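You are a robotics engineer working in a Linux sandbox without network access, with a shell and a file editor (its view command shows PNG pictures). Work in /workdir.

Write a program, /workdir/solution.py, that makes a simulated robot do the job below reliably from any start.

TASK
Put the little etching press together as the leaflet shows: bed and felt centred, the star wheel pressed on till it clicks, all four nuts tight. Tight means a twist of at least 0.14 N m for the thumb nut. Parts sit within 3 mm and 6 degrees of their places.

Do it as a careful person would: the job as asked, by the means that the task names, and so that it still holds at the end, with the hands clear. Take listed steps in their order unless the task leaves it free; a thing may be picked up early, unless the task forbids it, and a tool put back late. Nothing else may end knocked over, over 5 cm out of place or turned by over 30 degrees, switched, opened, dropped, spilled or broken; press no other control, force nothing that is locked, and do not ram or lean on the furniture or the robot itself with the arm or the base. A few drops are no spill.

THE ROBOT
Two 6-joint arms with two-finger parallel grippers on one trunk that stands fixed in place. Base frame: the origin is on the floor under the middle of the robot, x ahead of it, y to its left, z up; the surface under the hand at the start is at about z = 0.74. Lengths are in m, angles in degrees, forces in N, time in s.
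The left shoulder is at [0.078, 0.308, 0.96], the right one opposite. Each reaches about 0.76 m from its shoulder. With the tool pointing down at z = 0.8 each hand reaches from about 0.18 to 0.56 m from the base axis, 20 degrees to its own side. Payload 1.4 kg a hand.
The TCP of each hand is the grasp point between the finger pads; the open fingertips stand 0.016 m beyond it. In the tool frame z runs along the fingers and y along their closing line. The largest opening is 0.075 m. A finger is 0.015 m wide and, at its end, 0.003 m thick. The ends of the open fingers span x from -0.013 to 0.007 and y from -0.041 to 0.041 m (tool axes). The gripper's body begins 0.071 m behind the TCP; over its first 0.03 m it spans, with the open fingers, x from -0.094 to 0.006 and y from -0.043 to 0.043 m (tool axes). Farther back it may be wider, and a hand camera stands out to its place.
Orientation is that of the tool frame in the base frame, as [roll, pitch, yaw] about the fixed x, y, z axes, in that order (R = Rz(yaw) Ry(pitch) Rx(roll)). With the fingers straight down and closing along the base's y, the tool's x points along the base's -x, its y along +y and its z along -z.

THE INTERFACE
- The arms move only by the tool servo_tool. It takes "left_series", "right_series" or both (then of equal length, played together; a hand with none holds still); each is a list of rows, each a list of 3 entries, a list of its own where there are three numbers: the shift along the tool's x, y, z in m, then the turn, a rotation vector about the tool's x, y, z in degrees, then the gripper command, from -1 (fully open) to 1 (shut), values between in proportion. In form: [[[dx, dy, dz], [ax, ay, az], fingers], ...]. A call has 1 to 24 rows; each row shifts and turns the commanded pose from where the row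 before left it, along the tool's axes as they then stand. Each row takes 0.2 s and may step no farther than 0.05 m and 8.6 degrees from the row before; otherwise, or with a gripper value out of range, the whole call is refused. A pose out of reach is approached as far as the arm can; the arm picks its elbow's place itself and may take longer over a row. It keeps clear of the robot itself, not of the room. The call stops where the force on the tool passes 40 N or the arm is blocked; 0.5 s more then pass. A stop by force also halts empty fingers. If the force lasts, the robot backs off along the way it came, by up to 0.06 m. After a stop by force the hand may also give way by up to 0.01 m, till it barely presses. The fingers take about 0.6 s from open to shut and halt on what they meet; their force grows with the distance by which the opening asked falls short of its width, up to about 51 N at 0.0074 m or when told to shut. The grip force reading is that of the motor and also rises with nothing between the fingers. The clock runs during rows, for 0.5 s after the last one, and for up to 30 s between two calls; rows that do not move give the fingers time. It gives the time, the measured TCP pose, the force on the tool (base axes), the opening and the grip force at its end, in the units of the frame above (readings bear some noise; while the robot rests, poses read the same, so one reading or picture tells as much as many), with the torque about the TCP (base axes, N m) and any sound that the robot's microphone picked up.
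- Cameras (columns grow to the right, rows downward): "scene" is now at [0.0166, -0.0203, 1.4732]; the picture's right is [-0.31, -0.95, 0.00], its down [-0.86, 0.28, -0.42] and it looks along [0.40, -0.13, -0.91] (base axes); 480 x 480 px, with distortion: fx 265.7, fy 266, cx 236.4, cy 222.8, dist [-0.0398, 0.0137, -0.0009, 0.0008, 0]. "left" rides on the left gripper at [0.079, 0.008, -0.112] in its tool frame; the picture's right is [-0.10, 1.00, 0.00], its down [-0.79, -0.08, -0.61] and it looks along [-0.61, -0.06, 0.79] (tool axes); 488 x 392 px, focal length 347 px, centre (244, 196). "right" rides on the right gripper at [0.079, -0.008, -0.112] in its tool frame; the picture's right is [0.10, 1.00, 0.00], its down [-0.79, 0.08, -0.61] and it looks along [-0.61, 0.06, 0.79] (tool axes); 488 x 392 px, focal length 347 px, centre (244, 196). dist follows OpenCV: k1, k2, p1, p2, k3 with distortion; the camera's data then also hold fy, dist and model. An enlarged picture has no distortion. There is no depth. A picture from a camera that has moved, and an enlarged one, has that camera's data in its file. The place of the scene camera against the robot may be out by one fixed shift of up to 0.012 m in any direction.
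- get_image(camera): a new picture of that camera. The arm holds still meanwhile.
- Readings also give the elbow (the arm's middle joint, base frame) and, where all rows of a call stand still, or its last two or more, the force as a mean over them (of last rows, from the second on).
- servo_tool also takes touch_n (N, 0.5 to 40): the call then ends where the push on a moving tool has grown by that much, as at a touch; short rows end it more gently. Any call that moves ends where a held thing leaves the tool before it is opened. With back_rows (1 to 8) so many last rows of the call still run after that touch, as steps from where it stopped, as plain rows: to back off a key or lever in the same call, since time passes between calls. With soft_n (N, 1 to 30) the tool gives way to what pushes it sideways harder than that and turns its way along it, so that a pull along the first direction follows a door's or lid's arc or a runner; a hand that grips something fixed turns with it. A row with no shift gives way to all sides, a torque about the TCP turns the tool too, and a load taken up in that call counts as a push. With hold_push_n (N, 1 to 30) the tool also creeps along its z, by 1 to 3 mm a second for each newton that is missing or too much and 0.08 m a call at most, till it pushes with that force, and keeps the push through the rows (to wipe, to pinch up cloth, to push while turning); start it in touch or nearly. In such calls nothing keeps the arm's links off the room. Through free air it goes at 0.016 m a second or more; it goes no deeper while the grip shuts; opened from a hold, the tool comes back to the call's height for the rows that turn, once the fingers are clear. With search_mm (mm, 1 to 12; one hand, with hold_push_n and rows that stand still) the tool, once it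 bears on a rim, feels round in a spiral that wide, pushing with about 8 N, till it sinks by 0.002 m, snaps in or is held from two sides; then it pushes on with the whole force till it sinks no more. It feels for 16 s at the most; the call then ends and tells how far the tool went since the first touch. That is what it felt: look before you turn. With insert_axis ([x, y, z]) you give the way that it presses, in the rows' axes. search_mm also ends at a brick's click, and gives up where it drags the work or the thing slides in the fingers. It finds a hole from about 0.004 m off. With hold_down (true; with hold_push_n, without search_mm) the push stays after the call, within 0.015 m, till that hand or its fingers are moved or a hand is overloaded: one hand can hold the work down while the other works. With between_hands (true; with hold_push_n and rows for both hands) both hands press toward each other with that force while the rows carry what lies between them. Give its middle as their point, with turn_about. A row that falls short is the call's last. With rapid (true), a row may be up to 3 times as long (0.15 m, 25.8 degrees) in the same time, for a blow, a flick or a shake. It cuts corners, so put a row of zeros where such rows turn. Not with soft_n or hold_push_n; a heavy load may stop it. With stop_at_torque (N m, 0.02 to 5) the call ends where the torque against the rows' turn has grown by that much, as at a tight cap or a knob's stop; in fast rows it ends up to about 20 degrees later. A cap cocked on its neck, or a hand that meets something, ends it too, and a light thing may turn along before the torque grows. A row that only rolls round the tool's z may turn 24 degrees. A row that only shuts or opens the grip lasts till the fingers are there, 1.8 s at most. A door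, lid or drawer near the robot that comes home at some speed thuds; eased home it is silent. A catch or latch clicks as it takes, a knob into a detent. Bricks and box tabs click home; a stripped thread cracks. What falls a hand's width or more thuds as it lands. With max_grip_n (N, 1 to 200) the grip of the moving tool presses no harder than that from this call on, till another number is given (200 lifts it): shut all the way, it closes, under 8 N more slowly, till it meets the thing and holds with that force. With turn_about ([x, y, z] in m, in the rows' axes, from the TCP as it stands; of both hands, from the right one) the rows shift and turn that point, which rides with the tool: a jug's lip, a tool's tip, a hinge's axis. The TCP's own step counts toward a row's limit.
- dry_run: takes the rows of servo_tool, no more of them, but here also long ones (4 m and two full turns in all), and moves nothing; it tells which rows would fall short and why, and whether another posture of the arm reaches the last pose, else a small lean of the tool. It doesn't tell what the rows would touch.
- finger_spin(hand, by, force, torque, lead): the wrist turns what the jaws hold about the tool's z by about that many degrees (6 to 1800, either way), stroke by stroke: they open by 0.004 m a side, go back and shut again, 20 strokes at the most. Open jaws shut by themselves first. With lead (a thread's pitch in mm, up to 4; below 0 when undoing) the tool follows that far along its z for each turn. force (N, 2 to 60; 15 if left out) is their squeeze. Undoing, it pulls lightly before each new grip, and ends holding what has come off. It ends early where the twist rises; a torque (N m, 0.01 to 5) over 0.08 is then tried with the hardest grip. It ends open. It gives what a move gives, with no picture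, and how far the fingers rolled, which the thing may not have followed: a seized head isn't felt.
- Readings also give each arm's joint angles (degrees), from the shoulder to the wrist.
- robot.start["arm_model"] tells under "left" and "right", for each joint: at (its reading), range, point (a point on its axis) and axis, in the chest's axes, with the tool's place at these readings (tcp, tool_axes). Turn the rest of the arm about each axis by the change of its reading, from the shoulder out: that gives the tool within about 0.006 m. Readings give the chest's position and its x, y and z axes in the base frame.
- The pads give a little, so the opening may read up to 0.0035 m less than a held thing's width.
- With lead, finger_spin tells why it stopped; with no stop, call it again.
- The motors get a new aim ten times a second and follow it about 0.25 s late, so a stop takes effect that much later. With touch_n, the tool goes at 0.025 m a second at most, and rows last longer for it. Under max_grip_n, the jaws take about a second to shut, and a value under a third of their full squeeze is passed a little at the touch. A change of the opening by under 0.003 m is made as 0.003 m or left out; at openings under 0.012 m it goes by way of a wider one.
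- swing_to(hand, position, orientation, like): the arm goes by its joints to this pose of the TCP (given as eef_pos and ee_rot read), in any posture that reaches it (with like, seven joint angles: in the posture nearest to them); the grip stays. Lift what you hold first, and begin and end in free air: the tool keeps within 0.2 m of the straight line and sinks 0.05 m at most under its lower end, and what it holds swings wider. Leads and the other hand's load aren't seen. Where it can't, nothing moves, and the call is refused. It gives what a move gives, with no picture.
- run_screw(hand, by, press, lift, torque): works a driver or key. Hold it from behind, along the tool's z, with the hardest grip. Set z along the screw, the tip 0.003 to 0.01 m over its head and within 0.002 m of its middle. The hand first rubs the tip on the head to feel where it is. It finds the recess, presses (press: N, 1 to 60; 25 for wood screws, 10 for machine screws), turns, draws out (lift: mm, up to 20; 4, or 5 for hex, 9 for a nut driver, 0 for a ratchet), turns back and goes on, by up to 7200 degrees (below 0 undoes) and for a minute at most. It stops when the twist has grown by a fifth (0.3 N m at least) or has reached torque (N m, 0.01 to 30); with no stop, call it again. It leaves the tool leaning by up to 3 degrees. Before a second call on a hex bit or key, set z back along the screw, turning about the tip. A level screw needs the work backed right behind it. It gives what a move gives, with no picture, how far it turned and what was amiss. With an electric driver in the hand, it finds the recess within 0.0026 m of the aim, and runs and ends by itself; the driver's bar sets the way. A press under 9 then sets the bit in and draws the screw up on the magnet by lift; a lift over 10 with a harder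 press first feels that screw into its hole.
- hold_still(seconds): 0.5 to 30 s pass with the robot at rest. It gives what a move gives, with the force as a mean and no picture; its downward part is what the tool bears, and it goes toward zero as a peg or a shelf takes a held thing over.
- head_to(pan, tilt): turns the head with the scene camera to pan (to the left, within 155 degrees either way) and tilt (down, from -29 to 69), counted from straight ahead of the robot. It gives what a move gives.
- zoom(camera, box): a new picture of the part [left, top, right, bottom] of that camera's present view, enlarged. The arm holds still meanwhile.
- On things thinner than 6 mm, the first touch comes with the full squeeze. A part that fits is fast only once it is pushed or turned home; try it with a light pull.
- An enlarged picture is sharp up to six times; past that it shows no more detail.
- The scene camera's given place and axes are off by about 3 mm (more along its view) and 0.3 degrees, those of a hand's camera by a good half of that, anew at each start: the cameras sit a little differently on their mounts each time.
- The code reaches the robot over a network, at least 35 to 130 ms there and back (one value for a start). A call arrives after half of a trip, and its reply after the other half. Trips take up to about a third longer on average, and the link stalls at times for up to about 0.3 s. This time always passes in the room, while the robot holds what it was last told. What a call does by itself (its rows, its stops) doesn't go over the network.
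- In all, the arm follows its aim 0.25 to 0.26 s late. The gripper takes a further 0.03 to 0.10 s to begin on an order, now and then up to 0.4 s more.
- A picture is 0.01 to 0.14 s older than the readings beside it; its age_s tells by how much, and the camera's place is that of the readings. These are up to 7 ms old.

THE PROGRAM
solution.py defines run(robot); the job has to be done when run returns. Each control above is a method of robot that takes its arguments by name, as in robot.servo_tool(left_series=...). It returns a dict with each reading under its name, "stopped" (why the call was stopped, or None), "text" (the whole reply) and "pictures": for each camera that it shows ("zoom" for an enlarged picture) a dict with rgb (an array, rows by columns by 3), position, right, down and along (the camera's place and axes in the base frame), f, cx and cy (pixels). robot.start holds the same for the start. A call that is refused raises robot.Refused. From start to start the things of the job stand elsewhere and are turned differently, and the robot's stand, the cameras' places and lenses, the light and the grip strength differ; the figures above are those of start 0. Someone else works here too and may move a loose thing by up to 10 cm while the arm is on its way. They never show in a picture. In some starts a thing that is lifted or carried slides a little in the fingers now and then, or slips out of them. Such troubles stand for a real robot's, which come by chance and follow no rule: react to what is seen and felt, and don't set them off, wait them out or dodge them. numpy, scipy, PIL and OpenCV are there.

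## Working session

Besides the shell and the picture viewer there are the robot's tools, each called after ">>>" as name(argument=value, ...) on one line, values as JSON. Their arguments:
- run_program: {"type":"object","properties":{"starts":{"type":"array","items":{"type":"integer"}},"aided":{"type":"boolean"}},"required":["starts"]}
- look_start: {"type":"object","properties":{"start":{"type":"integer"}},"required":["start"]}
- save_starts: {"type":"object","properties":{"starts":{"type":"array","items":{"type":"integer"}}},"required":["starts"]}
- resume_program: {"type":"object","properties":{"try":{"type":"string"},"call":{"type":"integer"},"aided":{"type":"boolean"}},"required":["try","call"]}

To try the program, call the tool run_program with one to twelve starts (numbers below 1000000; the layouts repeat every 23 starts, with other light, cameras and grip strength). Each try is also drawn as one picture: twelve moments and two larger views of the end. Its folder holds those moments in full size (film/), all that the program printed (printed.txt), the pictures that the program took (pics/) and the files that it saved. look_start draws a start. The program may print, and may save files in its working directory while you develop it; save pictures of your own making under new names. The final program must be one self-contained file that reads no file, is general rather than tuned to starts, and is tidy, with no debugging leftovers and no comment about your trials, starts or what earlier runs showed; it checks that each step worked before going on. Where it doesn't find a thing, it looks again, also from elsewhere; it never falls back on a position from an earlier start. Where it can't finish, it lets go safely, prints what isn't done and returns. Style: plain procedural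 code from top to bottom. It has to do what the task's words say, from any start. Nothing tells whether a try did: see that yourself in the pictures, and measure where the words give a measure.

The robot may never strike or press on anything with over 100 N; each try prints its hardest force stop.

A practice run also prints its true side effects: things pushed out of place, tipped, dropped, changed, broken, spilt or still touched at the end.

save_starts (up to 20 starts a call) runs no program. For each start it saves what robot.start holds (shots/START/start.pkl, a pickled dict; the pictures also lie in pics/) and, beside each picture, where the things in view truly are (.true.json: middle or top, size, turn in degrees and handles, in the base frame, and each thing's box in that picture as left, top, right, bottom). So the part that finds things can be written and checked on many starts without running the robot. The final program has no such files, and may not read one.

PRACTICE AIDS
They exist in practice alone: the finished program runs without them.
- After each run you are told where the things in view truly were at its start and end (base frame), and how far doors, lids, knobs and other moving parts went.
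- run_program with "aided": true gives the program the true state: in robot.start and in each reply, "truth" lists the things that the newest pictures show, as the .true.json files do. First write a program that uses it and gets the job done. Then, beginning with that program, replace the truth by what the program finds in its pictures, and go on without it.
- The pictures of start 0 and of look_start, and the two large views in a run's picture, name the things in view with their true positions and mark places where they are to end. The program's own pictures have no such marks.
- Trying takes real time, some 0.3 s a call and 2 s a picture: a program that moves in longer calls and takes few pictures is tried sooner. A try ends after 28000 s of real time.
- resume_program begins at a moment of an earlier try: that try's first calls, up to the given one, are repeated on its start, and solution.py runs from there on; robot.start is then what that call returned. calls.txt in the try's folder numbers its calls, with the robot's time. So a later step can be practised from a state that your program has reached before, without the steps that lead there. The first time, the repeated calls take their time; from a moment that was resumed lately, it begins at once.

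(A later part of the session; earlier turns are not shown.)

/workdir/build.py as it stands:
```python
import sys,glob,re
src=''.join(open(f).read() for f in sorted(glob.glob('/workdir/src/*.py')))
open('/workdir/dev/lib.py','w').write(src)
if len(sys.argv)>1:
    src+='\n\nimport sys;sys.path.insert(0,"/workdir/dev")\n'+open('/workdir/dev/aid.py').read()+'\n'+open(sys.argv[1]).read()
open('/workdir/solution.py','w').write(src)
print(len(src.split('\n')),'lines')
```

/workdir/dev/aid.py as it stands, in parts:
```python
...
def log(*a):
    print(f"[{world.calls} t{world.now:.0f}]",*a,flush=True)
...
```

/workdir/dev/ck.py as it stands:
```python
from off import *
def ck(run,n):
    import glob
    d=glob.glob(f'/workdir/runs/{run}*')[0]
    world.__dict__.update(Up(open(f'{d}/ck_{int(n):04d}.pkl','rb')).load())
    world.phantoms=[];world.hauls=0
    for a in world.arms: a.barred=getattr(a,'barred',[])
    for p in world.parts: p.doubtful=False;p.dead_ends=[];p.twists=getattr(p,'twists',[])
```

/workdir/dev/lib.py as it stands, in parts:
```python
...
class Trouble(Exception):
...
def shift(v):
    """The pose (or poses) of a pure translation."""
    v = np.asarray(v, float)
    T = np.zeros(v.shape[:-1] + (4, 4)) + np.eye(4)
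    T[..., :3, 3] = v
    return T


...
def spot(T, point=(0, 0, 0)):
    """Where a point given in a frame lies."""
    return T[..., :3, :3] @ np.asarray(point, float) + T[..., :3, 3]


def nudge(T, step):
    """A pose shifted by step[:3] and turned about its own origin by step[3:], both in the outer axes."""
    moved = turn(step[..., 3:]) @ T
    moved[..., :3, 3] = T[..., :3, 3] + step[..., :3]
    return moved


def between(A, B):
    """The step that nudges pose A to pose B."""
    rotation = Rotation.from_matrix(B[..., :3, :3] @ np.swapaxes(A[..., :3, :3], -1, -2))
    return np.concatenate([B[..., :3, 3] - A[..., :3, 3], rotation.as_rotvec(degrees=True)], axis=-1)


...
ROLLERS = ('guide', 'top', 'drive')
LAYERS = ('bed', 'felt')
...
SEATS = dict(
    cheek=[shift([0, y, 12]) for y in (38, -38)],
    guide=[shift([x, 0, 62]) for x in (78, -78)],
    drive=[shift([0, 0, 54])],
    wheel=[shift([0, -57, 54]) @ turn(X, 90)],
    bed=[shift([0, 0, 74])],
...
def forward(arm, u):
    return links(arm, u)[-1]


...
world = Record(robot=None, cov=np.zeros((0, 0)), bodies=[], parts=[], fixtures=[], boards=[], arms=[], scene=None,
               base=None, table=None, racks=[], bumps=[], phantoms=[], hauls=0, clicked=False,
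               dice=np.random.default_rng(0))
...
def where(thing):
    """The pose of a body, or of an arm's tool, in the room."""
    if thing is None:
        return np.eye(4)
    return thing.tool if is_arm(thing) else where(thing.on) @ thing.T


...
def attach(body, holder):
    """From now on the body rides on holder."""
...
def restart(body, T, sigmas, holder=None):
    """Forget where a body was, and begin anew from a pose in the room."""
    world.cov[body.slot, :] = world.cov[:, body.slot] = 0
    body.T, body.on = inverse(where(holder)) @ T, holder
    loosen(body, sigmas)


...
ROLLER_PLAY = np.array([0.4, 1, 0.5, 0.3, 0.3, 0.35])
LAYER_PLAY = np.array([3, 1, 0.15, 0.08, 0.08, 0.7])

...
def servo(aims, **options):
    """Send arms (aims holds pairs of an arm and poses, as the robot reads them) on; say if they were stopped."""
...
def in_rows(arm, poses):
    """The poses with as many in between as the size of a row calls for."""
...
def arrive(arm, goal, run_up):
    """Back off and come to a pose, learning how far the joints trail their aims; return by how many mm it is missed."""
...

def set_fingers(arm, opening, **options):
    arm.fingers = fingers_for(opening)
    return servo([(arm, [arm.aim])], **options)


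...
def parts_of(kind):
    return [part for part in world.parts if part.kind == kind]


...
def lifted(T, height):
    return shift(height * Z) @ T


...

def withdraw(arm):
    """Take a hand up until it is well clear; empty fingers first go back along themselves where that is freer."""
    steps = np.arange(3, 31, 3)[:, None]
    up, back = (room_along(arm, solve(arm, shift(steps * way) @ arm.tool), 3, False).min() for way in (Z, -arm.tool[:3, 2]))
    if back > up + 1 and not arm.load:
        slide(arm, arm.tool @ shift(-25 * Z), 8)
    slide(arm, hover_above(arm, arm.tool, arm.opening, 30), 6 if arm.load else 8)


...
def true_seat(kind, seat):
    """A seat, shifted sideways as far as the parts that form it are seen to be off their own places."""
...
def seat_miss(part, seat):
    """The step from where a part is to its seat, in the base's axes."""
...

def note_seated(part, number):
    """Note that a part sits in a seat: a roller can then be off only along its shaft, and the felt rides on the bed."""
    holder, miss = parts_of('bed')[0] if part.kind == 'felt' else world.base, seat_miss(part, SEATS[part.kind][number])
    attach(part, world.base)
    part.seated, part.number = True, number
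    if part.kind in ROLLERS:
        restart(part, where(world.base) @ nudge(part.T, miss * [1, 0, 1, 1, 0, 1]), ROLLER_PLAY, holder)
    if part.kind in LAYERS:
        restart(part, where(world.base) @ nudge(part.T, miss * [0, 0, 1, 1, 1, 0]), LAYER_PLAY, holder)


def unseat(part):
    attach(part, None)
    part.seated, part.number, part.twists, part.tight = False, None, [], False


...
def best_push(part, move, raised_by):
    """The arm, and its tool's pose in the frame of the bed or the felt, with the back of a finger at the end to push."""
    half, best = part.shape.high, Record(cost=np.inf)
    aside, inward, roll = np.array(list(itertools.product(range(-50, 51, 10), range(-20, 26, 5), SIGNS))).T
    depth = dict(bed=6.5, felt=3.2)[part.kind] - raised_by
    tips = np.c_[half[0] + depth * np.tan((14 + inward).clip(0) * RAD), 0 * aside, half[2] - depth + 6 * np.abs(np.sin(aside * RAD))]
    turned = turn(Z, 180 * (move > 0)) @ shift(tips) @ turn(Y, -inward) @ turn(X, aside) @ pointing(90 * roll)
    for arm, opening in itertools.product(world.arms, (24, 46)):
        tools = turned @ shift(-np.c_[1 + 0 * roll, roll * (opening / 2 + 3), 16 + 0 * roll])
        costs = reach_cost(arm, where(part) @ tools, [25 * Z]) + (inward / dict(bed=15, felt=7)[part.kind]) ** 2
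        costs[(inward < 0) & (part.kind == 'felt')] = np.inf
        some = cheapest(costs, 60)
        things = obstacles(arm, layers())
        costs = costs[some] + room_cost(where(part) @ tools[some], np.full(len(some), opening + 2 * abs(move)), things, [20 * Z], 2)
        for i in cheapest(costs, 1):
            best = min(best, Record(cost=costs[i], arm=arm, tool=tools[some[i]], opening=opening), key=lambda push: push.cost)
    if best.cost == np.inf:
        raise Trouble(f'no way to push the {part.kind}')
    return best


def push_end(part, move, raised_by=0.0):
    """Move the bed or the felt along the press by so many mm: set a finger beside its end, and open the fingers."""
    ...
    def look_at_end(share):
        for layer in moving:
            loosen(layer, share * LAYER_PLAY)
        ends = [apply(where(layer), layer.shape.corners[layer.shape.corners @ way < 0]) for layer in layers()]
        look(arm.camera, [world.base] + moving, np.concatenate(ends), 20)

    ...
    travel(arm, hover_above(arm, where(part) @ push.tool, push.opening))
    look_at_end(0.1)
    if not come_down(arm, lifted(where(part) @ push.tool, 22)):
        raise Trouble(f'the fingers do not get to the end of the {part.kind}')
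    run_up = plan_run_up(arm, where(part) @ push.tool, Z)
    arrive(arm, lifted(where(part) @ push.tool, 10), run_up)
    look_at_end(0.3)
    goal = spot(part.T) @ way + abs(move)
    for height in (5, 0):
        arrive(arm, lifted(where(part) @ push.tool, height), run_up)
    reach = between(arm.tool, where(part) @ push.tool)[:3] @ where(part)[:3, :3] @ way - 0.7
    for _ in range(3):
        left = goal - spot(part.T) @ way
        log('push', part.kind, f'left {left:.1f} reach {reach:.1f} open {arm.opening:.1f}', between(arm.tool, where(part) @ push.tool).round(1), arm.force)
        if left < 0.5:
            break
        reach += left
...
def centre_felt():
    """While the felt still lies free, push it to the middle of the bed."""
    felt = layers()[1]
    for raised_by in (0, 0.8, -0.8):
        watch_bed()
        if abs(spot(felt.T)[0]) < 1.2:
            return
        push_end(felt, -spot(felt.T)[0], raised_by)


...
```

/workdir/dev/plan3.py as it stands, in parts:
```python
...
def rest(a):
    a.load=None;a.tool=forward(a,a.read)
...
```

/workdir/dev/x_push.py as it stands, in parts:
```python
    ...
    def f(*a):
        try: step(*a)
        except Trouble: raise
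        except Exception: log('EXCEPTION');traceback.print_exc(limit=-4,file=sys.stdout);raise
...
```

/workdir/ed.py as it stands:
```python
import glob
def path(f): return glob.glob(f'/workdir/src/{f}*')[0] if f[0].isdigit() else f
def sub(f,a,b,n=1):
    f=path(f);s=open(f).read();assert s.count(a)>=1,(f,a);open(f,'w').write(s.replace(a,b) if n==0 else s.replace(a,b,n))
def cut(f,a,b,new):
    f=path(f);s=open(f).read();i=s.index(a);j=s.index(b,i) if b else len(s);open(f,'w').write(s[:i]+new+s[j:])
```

```bash
cd /workdir; for s in 25 27; do echo == $s; grep -n "release 0 \[('bed\|release 0 \[('felt\| centre \| push \|TEST\|TROUBLE\|STOP.*limit\|EXCEP\|see .* bed \|see .* felt " runs/043_start$s/printed.txt | awk '/release 0 \[\(.felt/{f=1} f' | cut -d: -f2- | cut -c1-125; done
```

```text
== 25
[384 t666] release 0 [('felt', array([-0. ,  0.1,  0. ,  0. ,  0. , -0. ]))] 
[387 t677]    see scene felt True 0.85 n334 s1.9 [ 0.8 -0.1 -3.3 -0.1 -0.4 -0.2] 
[387 t677]    see scene bed True 0.81 n370 s1.3 [-0.9 -0.1 -0.1 -0.2 -0.2 -0. ] 
[390 t685]    see left felt True 0.86 n200 s1.8 [ 0.8  0.2 -0.4  0.2  0.1 -0. ] 
[390 t685]    see left bed True 0.77 n257 s1.3 [ 0.7 -0.   0.1  0.1  0.1 -0. ] 
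[392 t692] centre [[1.1, 0.1, 0.0], [1.5, -0.1, 0.0]]
[392 t692] TEST felt
[396 t703]    see left bed True 0.83 n122 s3.3 [-0.  -1.2 -1.8 -0.1 -0.1  0.2] 
[396 t703]    see left felt True 0.84 n112 s1.7 [ 0.4  0.6  0.4  0.1 -0.1  0.1] 
[399 t707]    see left bed True 0.83 n116 s2.4 [ 0.2 -1.1 -1.7 -0.1 -0.1  0.1] 
[399 t707]    see left felt True 0.83 n111 s1.6 [ 0.4  0.6  0.4  0.1 -0.2  0.2] 
[401 t711] push felt left 2.5 reach -0.9 open 13.6 [-0.4  0.7 -1.   0.1  0.2  0.1] [-0.9  0.5  1.5]
[405 t715]    see left bed True 0.83 n111 s2.0 [ 2.5 -0.3 -1.1 -0.1 -0.1  0.1] 
[405 t715]    see left felt True 0.77 n111 s2.6 [-1.2  0.7  1.   0.1 -0.3  0.5] 
[405 t715] push felt left 0.3 reach 1.6 open 13.9 [ 3.7  0.7  0.5 -0.2 -0.   0.4] [-1.11  1.16  1.21]
[409 t727]    see scene felt True 0.85 n332 s1.3 [ 0.6 -0.8 -3.7 -0.1 -0.1 -0.8] 
[409 t727]    see scene bed True 0.82 n373 s2.1 [ 1.3  1.  -0.  -0.2  0.1  0.3] 
[412 t734]    see left felt True 0.86 n148 s1.2 [ 0.1 -0.1 -0.1  0.2 -0.   0.2] 
[412 t734]    see left bed True 0.82 n255 s2.3 [ 0.7  0.1 -0.2  0.2 -0.1  0.3] 
[414 t741] centre [[0.9, 0.0, 0.0], [3.5, -0.0, 0.0]]
[418 t751]    see left bed True 0.83 n144 s4.2 [ 0.6 -0.4 -0.9  0.8  0.2 -0.2] 
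[418 t751]    see left felt True 0.83 n167 s3.1 [-0.9  0.8  0.4 -0.3  0.2 -0.2] 
[421 t754]    see left bed True 0.83 n124 s2.7 [-0.9 -1.7 -0.7  0.4  0.1 -0. ] 
[421 t754]    see left felt True 0.83 n138 s2.0 [-0.4  0.6  0.2 -0.2  0.2 -0.2] 
[423 t759] push felt left 2.6 reach -0.9 open 13.9 [ 0.2 -0.1  0.   0.1 -0.3 -0. ] [-1.1  1.   0.6]
[427 t762]    see left bed True 0.83 n113 s1.8 [-0.8 -1.  -0.4  0.2  0.1 -0.1] 
[427 t762]    see left felt True 0.80 n120 s2.1 [ 1.2  1.5  0.6 -0.2  0.2 -0.1] 
[427 t762] push felt left 0.8 reach 1.7 open 15.1 [-2.8 -0.7  2.1 -0.3  0.3 -0.3] [0.49 0.33 1.75]
[431 t766]    see left bed True 0.84 n167 s3.4 [-4.8 -2.8 -0.6  0.2  0.  -0.1] 
[431 t766]    see left felt True 0.82 n138 s0.9 [ 1.   1.   0.4 -0.  -0.   0.2] 
[431 t766] push felt left 0.9 reach 2.5 open 13.9 [-8.9 -1.   0.5 -0.   0.8 -0.1] [-0.17  0.08  0.76]
[435 t770]    see left bed True 0.84 n168 s1.3 [-0.6 -1.1 -0.3  0.1  0.  -0. ] 
[435 t770]    see left felt True 0.82 n135 s1.3 [ 1.5  1.6  0.6 -0.  -0.  -0. ] 
[439 t780]    see scene felt True 0.85 n335 s2.1 [ 3.1 -1.1 -2.9 -0.3 -0.3  0.2] 
[439 t780]    see scene bed True 0.82 n418 s3.0 [-2.3  0.6  1.7 -0.5  0.   0.1] 
[442 t787]    see left felt True 0.87 n144 s1.4 [ 0.2 -0.1  0.4  0.1 -0.1  0.2] 
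[442 t787]    see left bed True 0.83 n258 s1.7 [-0.5  0.2  0.2  0.  -0.2  0.2] 
[444 t794] centre [[-3.8, -0.6, 0.0], [-2.8, -0.6, 0.0]]
[482 t844] TEST bed
[486 t857]    see scene felt True 0.85 n289 s1.3 [ 4.   0.7 -2.8 -0.2 -0.2 -0.3] 
[486 t857]    see scene bed True 0.82 n370 s2.1 [-0.4  0.6  0.6 -0.4 -0.   0.1] 
[489 t864]    see left felt True 0.86 n131 s1.3 [-0.1  0.1  0.1  0.2 -0.   0.3] 
[489 t864]    see left bed True 0.81 n253 s1.6 [-0.1 -0.1 -0.1  0.1 -0.1  0.2] 
[491 t872] centre [[-1.7, -0.4, 0.0], [-0.6, -0.5, 0.0]]
[495 t882]    see left bed True 0.82 n165 s1.7 [ 0.1 -0.  -0.6 -0.1  0.2  0.1] 
[498 t886]    see left bed True 0.82 n163 s1.5 [-0.1  0.  -0.4 -0.2  0.1  0. ] 
[500 t890] push bed left 5.0 reach -1.0 open 13.0 [-0.2 -0.2  0.9 -0.   0.2  0. ] [ 0.3 -0.6  1. ]
[504 t894]    see left bed True 0.82 n150 s1.5 [-0.7 -0.2 -0.1 -0.2  0.   0.1] 
[504 t894] push bed left 0.8 reach 4.0 open 13.9 [ 5.1  0.7  2.4 -0.3  0.3 -0.1] [ 0.53 -0.53 -0.19]
[508 t898]    see left bed True 0.83 n152 s1.7 [-0.5  0.3 -0.3 -0.2  0.1  0.1] 
[508 t898] push bed left 0.7 reach 4.9 open 12.8 [ 3.1  3.3  1.8 -0.1  0.6 -0. ] [-1.12  1.48  0.44]
[512 t903]    see left bed True 0.82 n154 s1.3 [ 0.9  0.1 -0.1 -0.2  0.1 -0. ] 
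[516 t915]    see scene felt True 0.84 n300 s1.3 [ 0.9 -0.2 -2.8 -0.1 -0.3 -0.2] 
[516 t915]    see scene bed True 0.82 n329 s1.9 [ 0.1  0.7  1.7 -0.3 -0.  -0. ] 
[519 t922]    see left felt True 0.78 n145 s2.3 [-0.5 -1.3  0.2  0.2  0.2  0. ] 
[519 t922]    see left bed True 0.79 n241 s1.3 [ 0.3 -0.6 -0.1  0.  -0.  -0.2] 
[521 t928] centre [[3.4, -0.3, 0.0], [3.4, -0.5, 0.0]]
[525 t937]    see left bed True 0.82 n186 s4.5 [ 0.3 -0.3 -0.7  0.9  0.4 -0.2] 
[528 t941]    see left bed True 0.81 n166 s2.6 [-1.1 -1.6 -0.5  0.3  0.3 -0.2] 
[530 t945] push bed left 3.4 reach -1.3 open 13.9 [ 0.8 -0.7  0.8 -0.2 -0.2  0. ] [-5.5  2.2  0.6]
[534 t950]    see left bed True 0.80 n139 s2.1 [ 2.6  0.4 -0.1 -0.   0.1 -0.3] 
[534 t950] push bed left 2.7 reach 2.1 open 15.7 [-1.3 -1.1  1.1 -0.4  0.3 -0.3] [-0.93  0.15  0.03]
[538 t954]    see left bed True 0.79 n150 s1.2 [-0.1 -0.2 -0.1 -0.   0.2 -0.1] 
[538 t954] push bed left 0.1 reach 4.8 open 15.7 [-5.5 -1.4 -0.5 -0.4  0.6 -0.4] [-0.18  0.1   0.51]
[542 t964]    see scene felt True 0.84 n291 s1.9 [ 1.8  0.1 -2.2 -0.2 -0.4  0.7] 
[542 t964]    see scene bed True 0.82 n390 s2.1 [-0.9  0.1  1.7 -0.4 -0.2  0.2] 
[545 t972]    see left felt True 0.86 n130 s1.2 [-0.4  0.2  0.2  0.1 -0.1  0.2] 
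[545 t972]    see left bed True 0.81 n254 s2.5 [-0.2 -0.2 -0.   0.2 -0.3  0.2] 
[547 t979] centre [[0.6, -0.3, 0.0], [0.7, -0.5, 0.0]]
== 27
[421 t735] release 0 [('felt', array([0.4, 0.4, 0. , 0. , 0. , 1. ]))] 
[424 t745]    see scene felt False 0.79 n217 s7.1 [-1.8 -0.4  2.4 -1.2 -1.7  0.1] 
[424 t745]    see scene bed True 0.82 n231 s0.9 [ 0.7  0.5 -1.2  0.1 -0.2 -0.1] 
[427 t752]    see left felt True 0.82 n186 s1.7 [ 1.6 -1.1 -0.9 -0.3  0.2  0.8] 
[427 t752]    see left bed True 0.81 n230 s1.7 [ 0.4 -0.1 -0.8 -0.2 -0.1 -0.2] 
[429 t759] centre [[0.3, -0.3, 0.0], [0.4, 0.5, 0.0]]
[429 t759] TEST felt
[433 t767]    see left bed True 0.82 n182 s3.0 [-0.3 -0.  -1.3 -0.5 -0.3 -0.2] 
[433 t767]    see left felt True 0.83 n111 s1.1 [ 0.1 -0.8 -0.7  0.1 -0.   0. ] 
[436 t770]    see left bed True 0.83 n179 s3.6 [ 0.3 -1.4 -1.1 -0.6 -0.5 -0.3] 
[436 t770]    see left felt True 0.86 n92 s1.0 [ 0.2 -0.9 -0.8  0.1  0.   0. ] 
[438 t775] push felt left 2.5 reach -0.8 open 35.6 [-0.2  0.2 -0.3 -0.2  0.   0. ] [0.1 0.6 1.1]
[442 t778]    see left bed True 0.82 n184 s2.7 [ 1.1  2.  -0.8 -0.1 -0.3  0.2] 
[442 t778]    see left felt True 0.86 n85 s2.1 [-0.6 -3.5 -0.6  0.1 -0.  -0.1] 
[442 t778] push felt left 3.0 reach 1.7 open 37.6 [-0.9  3.3  0.4 -0.1 -0.1 -0. ] [-0.29  0.32  2.28]
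[446 t782]    see left bed True 0.82 n180 s2.9 [-0.3 -3.  -0.3 -0.3 -0.2 -0.1] 
[446 t782]    see left felt True 0.72 n125 s2.6 [-1.  -8.4 -1.3  0.  -0.4  0.1] 
[446 t782] push felt left 7.2 reach 4.6 open 37.6 [-2.2 -3.5  0.  -0.1 -0.6 -0. ] [ 0.72 -0.34  0.09]
[450 t787]    see left bed True 0.81 n180 s1.8 [ 0.1 -0.4 -0.3 -0.3 -0.1 -0. ] 
[450 t787]    see left felt True 0.86 n86 s3.1 [ -3.3 -14.3  -0.5   0.2   0.1   0. ] 
[454 t796]    see scene felt True 0.84 n218 s4.1 [-2.7  0.2  3.3 -0.5 -1.2 -0.4] 
[454 t796]    see scene bed True 0.82 n238 s3.7 [ 0.3 -0.2  0.8  0.7  0.5  0.4] 
[457 t803]    see left felt True 0.81 n226 s3.8 [-1.8  0.2  2.   0.4 -1.   0.4] 
[457 t803]    see left bed True 0.83 n224 s2.5 [ 0.1 -0.  -0.1 -0.3  0.4 -0.2] 
[459 t811] centre [[0.3, 0.1, 0.0], [12.8, -0.5, 0.0]]
[459 t811] TROUBLE no way to push the felt ['f', 'centre_felt', 'push_end', 'best_push']
Trouble: no way to push the felt
[497 t863] TEST bed
[500 t874]    see scene felt True 0.82 n195 s2.4 [-0.9  1.5  2.  -0.5 -0.5 -0.5] 
[500 t874]    see scene bed True 0.81 n232 s3.4 [-0.5 -0.6  0.7  0.6  0.5  0.5] 
[503 t881]    see left felt True 0.83 n190 s2.5 [-1.1 -0.1  1.5  0.  -0.4  0.2] 
[503 t881]    see left bed True 0.82 n220 s2.2 [ 0.5 -0.3 -0.5 -0.3  0.3 -0.2] 
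[505 t888] centre [[-0.5, 0.0, 0.0], [11.8, -0.9, 0.0]]
[509 t898]    see right bed True 0.83 n133 s2.2 [-0.5 -0.3  0.3 -0.3 -0.1  0.1] 
[512 t902]    see right bed True 0.82 n134 s2.0 [-0.7 -0.1  0.2 -0.3 -0.1  0.1] 
[514 t906] push bed left 5.0 reach -0.8 open 14.0 [-0.1 -0.1 -1.4  0.1 -0.  -0. ] [-1.7 -1.3  0.8]
[518 t910]    see right bed True 0.83 n129 s2.2 [ 1.5  7.8 -0.4 -0.3 -0.2  0. ] 
[518 t910] push bed left 7.5 reach 4.2 open 14.4 [-0.4  3.1  1.7 -0.  -0.3 -0. ] [-1.5  -0.83  0.48]
[522 t915]    see right bed True 0.84 n131 s3.0 [ 3.2 13.1 -0.4 -0.3 -0.1 -0.2] 
[522 t915] push bed left 12.7 reach 11.6 open 14.0 [-0.5  9.   2.9 -0.3 -0.6 -0.3] [-0.6  -0.41 -0.17]
[526 t921]    see right bed True 0.66 n131 s3.6 [ 4.1 16.   0.3 -0.   0.  -0.8] 
[530 t931]    see scene felt True 0.84 n194 s2.4 [ 1.6  9.   1.  -0.2 -0.2  0.1] 
[530 t931]    see scene bed True 0.82 n233 s3.8 [-0.4  1.8  1.3  0.8  0.7  0.2] 
[533 t939]    see left felt True 0.84 n105 s5.7 [ 0.8 -2.2  0.4  1.1  1.2  0.3] 
[533 t939]    see left bed True 0.75 n217 s5.1 [ 0.3 -0.5  0.2  1.2 -0.2  0.8] 
[535 t946] centre [[-22.2, -0.2, 0.0], [-8.5, 0.2, 0.0]]
[539 t956]    see right bed True 0.80 n81 s2.6 [-0.3  1.1 -0.5 -0.  -0.  -0.4] 
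[542 t959]    see right bed True 0.80 n86 s1.0 [-0.7 -1.8 -0.5  0.  -0.1 -0. ] 
[544 t964] push bed left 10.0 reach -1.1 open 12.8 [ 0.1 -0.5  0.3  0.1 -0.1 -0.2] [-4.  -2.7  0.2]
[548 t968]    see right bed True 0.72 n80 s2.6 [ 3.6 11.4 -0.8 -0.1 -0.2 -0.2] 
[548 t968] push bed left 11.1 reach 8.9 open 14.8 [ 0.3  1.9  1.8 -0.1 -0.4 -0.6] [-0.93 -0.38  0.14]
[552 t974]    see right bed True 0.69 n76 s3.1 [ 2.9 14.3 -0.5 -0.  -0.1  0.1] 
[552 t974] push bed left 13.9 reach 19.9 open 15.6 [ 0.5  5.1  1.8 -0.1 -0.5 -0.5] [-0.61 -0.43  0.17]
[556 t981]    see right bed True 0.53 n95 s3.3 [ 0.3  4.4 -0.6  0.1 -0.1  0.4] 
[560 t991]    see scene felt True 0.85 n142 s4.9 [ 5.  23.4  1.4 -0.8 -0.4 -1.3] 
[560 t991]    see scene bed True 0.80 n226 s4.2 [ 6.3 17.4 -1.   0.5  0.5 -0.1] 
[563 t999]    see left felt True 0.84 n100 s4.6 [ -2.2 -11.9   0.2   0.4   1.1   0.3] 
[563 t999]    see left bed True 0.72 n191 s2.4 [0.8 0.1 0.4 0.4 0.1 0.1] 
[565 t1006] centre [[-41.2, -0.5, 0.0], [-23.9, -0.3, 0.0]]
[569 t1015]    see right bed True 0.83 n116 s1.8 [ 1.2  1.  -1.4  0.1 -0.2 -0.1] 
[572 t1019]    see right bed True 0.82 n77 s2.0 [ 1.3  1.  -1.3 -0.  -0.2  0.1] 
[574 t1023] push bed left 10.0 reach -1.1 open 14.4 [ 1.8 -0.9 -2.  -0.4 -0.5 -0.3] [-0.2 -1.5  6. ]
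[578 t1028]    see right bed False 0.74 n42 s5.2 [10.5 15.1 -0.5 -0.1  0.1  0.2] 
[578 t1028] push bed left 0.0 reach 8.9 open 14.4 [-0.4 -4.8  2.6  0.5 -0.4 -0.3] [-1.16 -0.85  0.64]
[582 t1038]    see scene felt True 0.82 n192 s5.4 [ 1.3 16.3  2.  -1.2 -1.  -0.7] 
[582 t1038]    see scene bed True 0.80 n227 s2.5 [ 2.3  5.7 -0.4  0.3  0.4  0.3] 
[585 t1045]    see left felt True 0.79 n116 s3.6 [ 2.  -0.1 -0.2  0.7  0.7  0.5] 
[585 t1045]    see left bed True 0.72 n185 s2.0 [0.7 0.1 0.3 0.2 0.1 0. ] 
[587 t1053] centre [[-47.7, 0.1, 0.0], [-30.2, 0.0, 0.0]]
[591 t1062]    see right bed True 0.81 n107 s2.1 [ 1.7  1.7 -1.4  0.1 -0.1 -0.1] 
[594 t1066]    see right bed True 0.80 n67 s1.7 [ 1.1  0.9 -1.   0.  -0.2  0.1] 
[596 t1070] push bed left 10.0 reach -0.3 open 35.6 [ 0.8  0.2  0.7  0.5 -0.1 -0.1] [-2.4 -0.1  1.4]
[600 t1075]    see right bed False 0.20 n73 s1.7 [ 1.3  2.6 -0.7  0.  -0.1 -0.2] 
[600 t1075] push bed left -0.0 reach 9.7 open 35.6 [-3.7 -9.3  2.3  0.1 -0.  -0.1] [-0.77 -0.15  0.68]
```

```bash
cd /workdir/dev; cat > t22.py <<'E'
from ck import *
import glob
for run,rngs in(('043_start25',[(0,400,404),(0,422,434),(0,499,511)]),('043_start27',[(1,513,521),(1,573,577)])):
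    n=max(int(f[-8:-4]) for f in glob.glob(f'/workdir/runs/{run}/ck_*.pkl'));ck(run,n)
    for k,a,b in rngs:
        arm=world.arms[k];print(run,arm.name)
        for c,st,d in world.wrench:
            if a<=c<=b:
                aim,read,F,T=d[k];print(c,spot(forward(arm,read)).round(1),(aim-read).round(2),F)
E
python3 t22.py; sed -n 423,431p ../runs/043_start25/calls.txt
```

```text
043_start25 left
400 [373.6  24.5 848.2] [-0.23  0.47  0.17 -0.37 -0.79 -0.58] [ 0.1 -0.6  0.5]
401 [373.9  24.6 843.5] [-0.14  0.4   0.35 -0.5  -0.47 -0.33] [-0.9  0.5  1.5]
402 [373.7  24.4 843.3] [-0.01  0.28  0.35 -0.54 -0.2  -0.28] [-0.42  0.77  1.24]
403 [374.2  25.2 842.8] [-0.17  0.23  0.33 -0.51 -0.28 -0.24] [-1.09  1.29  0.78]
404 [374.1  25.1 842. ] [-0.15  0.16  0.24 -0.35 -0.26 -0.13] [-1.11  1.16  1.21]
043_start25 left
422 [539.7  78.6 851.5] [-0.21  0.41  0.37 -0.71 -0.58 -0.35] [-1.7  0.2  1.4]
423 [540.2  78.3 845.6] [-0.23  0.06  0.83 -0.96 -0.67 -0.31] [-1.1  1.   0.6]
424 [540.   78.3 845. ] [-0.16  0.14  0.49 -0.7  -0.5  -0.3 ] [-2.84  1.2   0.73]
425 [539.7  78.8 843.4] [-0.12  0.22  0.02 -0.29 -0.23 -0.35] [2.23 0.02 2.71]
426 [540.8  77.8 843.4] [-0.03  0.15  0.08  0.03 -0.13 -0.24] [0.49 0.33 1.75]
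428 [541.6  77.6 843.7] [-0.07  0.21 -0.03  0.33 -0.2  -0.25] [0.3  0.04 0.53]
429 [541.7  77.5 843.8] [-0.07  0.3  -0.21  0.53 -0.25 -0.3 ] [ 3.78 -1.22  2.08]
430 [542.5  77.4 845.1] [-0.08  0.25  0.18  0.28 -0.19 -0.27] [-0.17  0.08  0.76]
432 [542.4  77.4 844.9] [-0.07  0.26  0.1   0.34 -0.19 -0.27] [ 0.74 -0.22  1.19]
433 [542.4  77.4 845.1] [-0.07  0.28  0.13  0.3  -0.19 -0.27] [-0.31 -0.02  0.39]
434 [542.3  77.4 844.8] [-0.09  0.19  0.22  0.2  -0.26 -0.31] [ 0.18 -0.02  0.43]
043_start25 left
499 [340.2  12.8 836.9] [-0.18  0.29  0.37 -0.55 -0.64 -0.41] [0.7 0.9 0.7]
500 [340.4  13.5 830.7] [-0.15  0.31  0.02 -0.18 -0.33 -0.29] [ 0.3 -0.6  1. ]
501 [340.1  13.3 830.7] [-0.03  0.3   0.13 -0.33 -0.19 -0.07] [-1.26  2.11  0.4 ]
502 [339.7  13.5 830.2] [-0.06  0.39 -0.15 -0.11 -0.32 -0.1 ] [ 0.7  -0.44  0.38]
503 [339.7  13.5 830.3] [-0.06  0.4  -0.14 -0.13 -0.32 -0.1 ] [ 0.53 -0.53 -0.19]
505 [340.   13.6 830.2] [-0.1   0.37 -0.1  -0.13 -0.32 -0.14] [-1.02  1.16 -0.23]
506 [340.2  13.9 830.3] [-0.16  0.39 -0.11 -0.14 -0.32 -0.09] [-0.69  0.41  0.09]
507 [341.8  11.8 830.4] [-0.09  0.08  0.47 -0.15 -0.23 -0.13] [-1.12  1.48  0.44]
509 [341.5  11.7 830.3] [-0.04  0.01  0.55 -0.25 -0.19 -0.07] [-2.07  2.15  0.29]
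510 [341.4  11.6 830.7] [-0.07  0.09  0.53 -0.26 -0.32 -0.1 ] [-0.33  0.09  0.27]
511 [341.5  11.8 830.7] [-0.1   0.1   0.52 -0.26 -0.32 -0.04] [ 0.04 -0.13  0.19]
043_start27 right
513 [420.4 -53.6 841.4] [-0.27  0.45  0.48 -0.49 -0.73 -0.25] [-0.9  0.4  1.1]
514 [419.3 -54.5 835.9] [-0.18  0.25  0.65 -0.94 -0.53 -0.32] [-1.7 -1.3  0.8]
515 [419.2 -54.9 834.7] [-0.15  0.28  0.17 -0.44 -0.52 -0.18] [-1.19 -0.53  0.66]
516 [419.4 -54.8 834.8] [-0.12 -0.04  0.73 -0.9  -0.45 -0.15] [-4.85 -2.8   0.34]
517 [419.4 -54.4 834.2] [-0.16  0.04  0.47 -0.58 -0.45 -0.2 ] [-1.5  -0.83  0.48]
519 [418.3 -55.4 833.3] [-0.16  0.13  0.07 -0.48 -0.53 -0.09] [1.94 1.34 0.61]
520 [418.1 -55.9 833.2] [-0.06  0.08  0.11 -0.6  -0.39 -0.09] [1.74 0.72 0.22]
521 [419.8 -54.6 833.3] [-0.07 -0.09  0.48 -0.46 -0.31 -0.1 ] [-0.6  -0.41 -0.17]
043_start27 right
573 [424.8 -16.8 829.3] [-0.21  0.15  0.43 -0.93 -0.58 -0.26] [-1.7 -0.1  1.1]
574 [424.1 -15.5 827.2] [-0.12  0.5   0.36 -0.97  0.22 -0.18] [-0.2 -1.5  6. ]
575 [423.1 -16.6 825. ] [-0.17  0.31 -0.01 -0.56 -0.29 -0.05] [-0.25 -0.62  2.69]
576 [423.1 -17.  823.7] [-0.15  0.19 -0.09 -0.43 -0.35 -0.03] [-3.14 -2.08  0.73]
577 [423.3 -18.4 823.1] [-0.16  0.19 -0.14 -0.49 -0.79  0.23] [-1.16 -0.85  0.64]
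423 759.0 s servo_tool
424 760.0 s servo_tool
425 760.7 s servo_tool
426 761.8 s servo_tool
427 761.9 s zoom
428 763.8 s servo_tool
429 764.6 s servo_tool
430 766.3 s servo_tool
431 766.4 s zoom
```

```bash
cd /workdir; python3 - <<'E'
from ed import *
sub('50',"LAYER_PLAY = np.array([3, 1, 0.15, 0.08, 0.08, 0.7])","LAYER_PLAY = np.array([3, 1, 0.2, 0.2, 0.12, 0.7])")
cut('85','def note_seated(','def unseat(','''def note_seated(part, number):
    """Note that a part sits in a seat: a roller can then be off only along its shaft, and the felt rides on the bed."""
    attach(part, world.base)
    part.seated, part.number = True, number
    B, seat = where(world.base), SEATS[part.kind][number]
    miss = seat_miss(part, seat)
    if part.kind in ROLLERS:
        restart(part, B @ nudge(part.T, miss * [1, 0, 1, 1, 0, 1]), ROLLER_PLAY, world.base)
    if part.kind in LAYERS:
        holder = parts_of('bed')[0] if part.kind == 'felt' else world.base
        restart(part, B @ nudge(true_seat(part.kind, seat), -miss * [1, 1, 0, 0, 0, 1]), LAYER_PLAY, holder)


''')
cut('88',"    for height in (5, 0):","    withdraw(arm)",'''    arrive(arm, lifted(where(part) @ push.tool, 5), run_up)
    for count in range(3):
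        left = goal - spot(part.T) @ way
        log('push', part.kind, f'left {left:.1f} open {arm.opening:.1f}', between(arm.tool, where(part) @ push.tool).round(1), arm.force)
        if count and not 0.8 < left < abs(move) + 1:
            break
        arrive(arm, where(part) @ push.tool, run_up)
        rest(arm)
        reach = between(arm.tool, where(part) @ push.tool)[:3] @ where(part)[:3, :3] @ way + left + 0.6 * count - 0.4
        log('push reach', round(reach, 1), between(arm.tool, where(part) @ push.tool).round(1))
        for opening in (push.opening + 2 * reach - 3.5, push.opening + 2 * reach, narrow):
            set_fingers(arm, opening)
        part.T = shift(left * way) @ part.T
        look_at_end(0.5)
''')
sub('88',"depth = dict(bed=6.5, felt=3.2)","depth = dict(bed=6.0, felt=2.6)")
sub('88',"for raised_by in (0, 0.8, -0.8):","for raised_by in (0, -0.8, 0.8):")
sub('88',"push_end(felt, -spot(felt.T)[0], raised_by)","push_end(felt, -spot(felt.T)[0].clip(-8, 8), raised_by)")
sub('60','def set_fingers(','''def rest(arm):
    """Put the aim where the arm is, or it would sag on toward the aim."""
    servo([(arm, in_rows(arm, [forward(arm, arm.read)]))])


def set_fingers(''')
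E
grep -n "\brest\b" src/* | head -20; grep -n "def nearest_twin" -B14 -A8 src/*
```

```text
src/40_filter.py:39:    """A joint is off by a constant, by its sag, by its play and by a wandering rest: the four factors."""
src/40_filter.py:118:    rest = slice(arm.slot.stop - 6, arm.slot.stop)
src/40_filter.py:119:    world.cov[rest, rest] += np.diag(WANDER ** 2)
src/40_filter.py:144:    rest = slice(arm.slot.stop - 6, arm.slot.stop)
src/40_filter.py:145:    world.cov[rest, :] *= keep
src/40_filter.py:146:    world.cov[:, rest] *= keep
src/40_filter.py:147:    world.cov[rest, rest] += np.diag((1 - keep ** 2) * WANDER ** 2 + (0.15 * PLAY * (play - arm.play)) ** 2)
src/55_find.py:202:        ups = [A[:3, :3].T @ Z for rest in rests(kind) for A in twins(kind, rest, T)]
src/60_motion.py:318:def rest(arm):
src/72_stance.py:112:    """The poses in which a part comes to rest when it is let go at these."""
src/75_skills.py:162:    rest = lying(part.kind, fallen(part, where(part)))[0]
src/75_skills.py:163:    racked = part.kind in RACKED and spot(where(part))[2] > spot(rest)[2] + 5 and over_board(rest)
src/75_skills.py:164:    restart(part, where(part) if racked else rest, six((4, 2 if racked else 0.5), (2, 6)))
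src/88_centre.py:79:        rest(arm)
src/55_find.py-160-
src/55_find.py-161-def twins(kind, A, B):
src/55_find.py-162-    """The poses that look the same as A; round parts are spun to come as near as they can to B."""
src/55_find.py-163-    if kind in ROLLERS + ('nut',):
src/55_find.py-164-        flips = np.array([A] if kind in ('drive', 'nut') else [A, A @ turn(Z, 180)])
src/55_find.py-165-        spins = flips[:, None] @ (turn(Z, np.arange(0, 360, 30)) if kind == 'nut' else turn(Y, np.arange(0, 360, 2)))
src/55_find.py-166-        fits = (spins[..., :3, :3] * B[:3, :3]).sum((-1, -2))
src/55_find.py-167-        return spins[np.arange(len(flips)), fits.argmax(1)]
src/55_find.py-168-    turns = turn(Z, [0, 90, 180, 270] if kind == 'wheel' else [0, 180])
src/55_find.py-169-    if kind in ('bed', 'felt', 'bridge'):
src/55_find.py-170-        turns = np.concatenate([turns, turns @ turn(X, 180)])
src/55_find.py-171-    return A @ turns
src/55_find.py-172-
src/55_find.py-173-
src/55_find.py:174:def nearest_twin(kind, A, B):
src/55_find.py-175-    options = twins(kind, A, B)
src/55_find.py-176-    return options[(options[:, :3, :3] * B[:3, :3]).sum((1, 2)).argmax()]
src/55_find.py-177-
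src/55_find.py-178-
src/55_find.py-179-def alike(kind, A, B, mm, degrees):
src/55_find.py-180-    miss = between(nearest_twin(kind, A, B), B)
src/55_find.py-181-    return norm(miss[:3]) < mm and norm(miss[3:]) < degrees
src/55_find.py-182-
```

```bash
cd /workdir; python3 - <<'E'
from ed import *
sub('60','def rest(arm):','def stay(arm):')
sub('88','        rest(arm)\n','        stay(arm)\n')
E
python3 build.py dev/x_go.py; rm -rf src_044; cp -r src src_044; ls dev/until.txt dev/resume.txt
```

```text
3546 lines
ls: cannot access 'dev/until.txt': No such file or directory
ls: cannot access 'dev/resume.txt': No such file or directory
```

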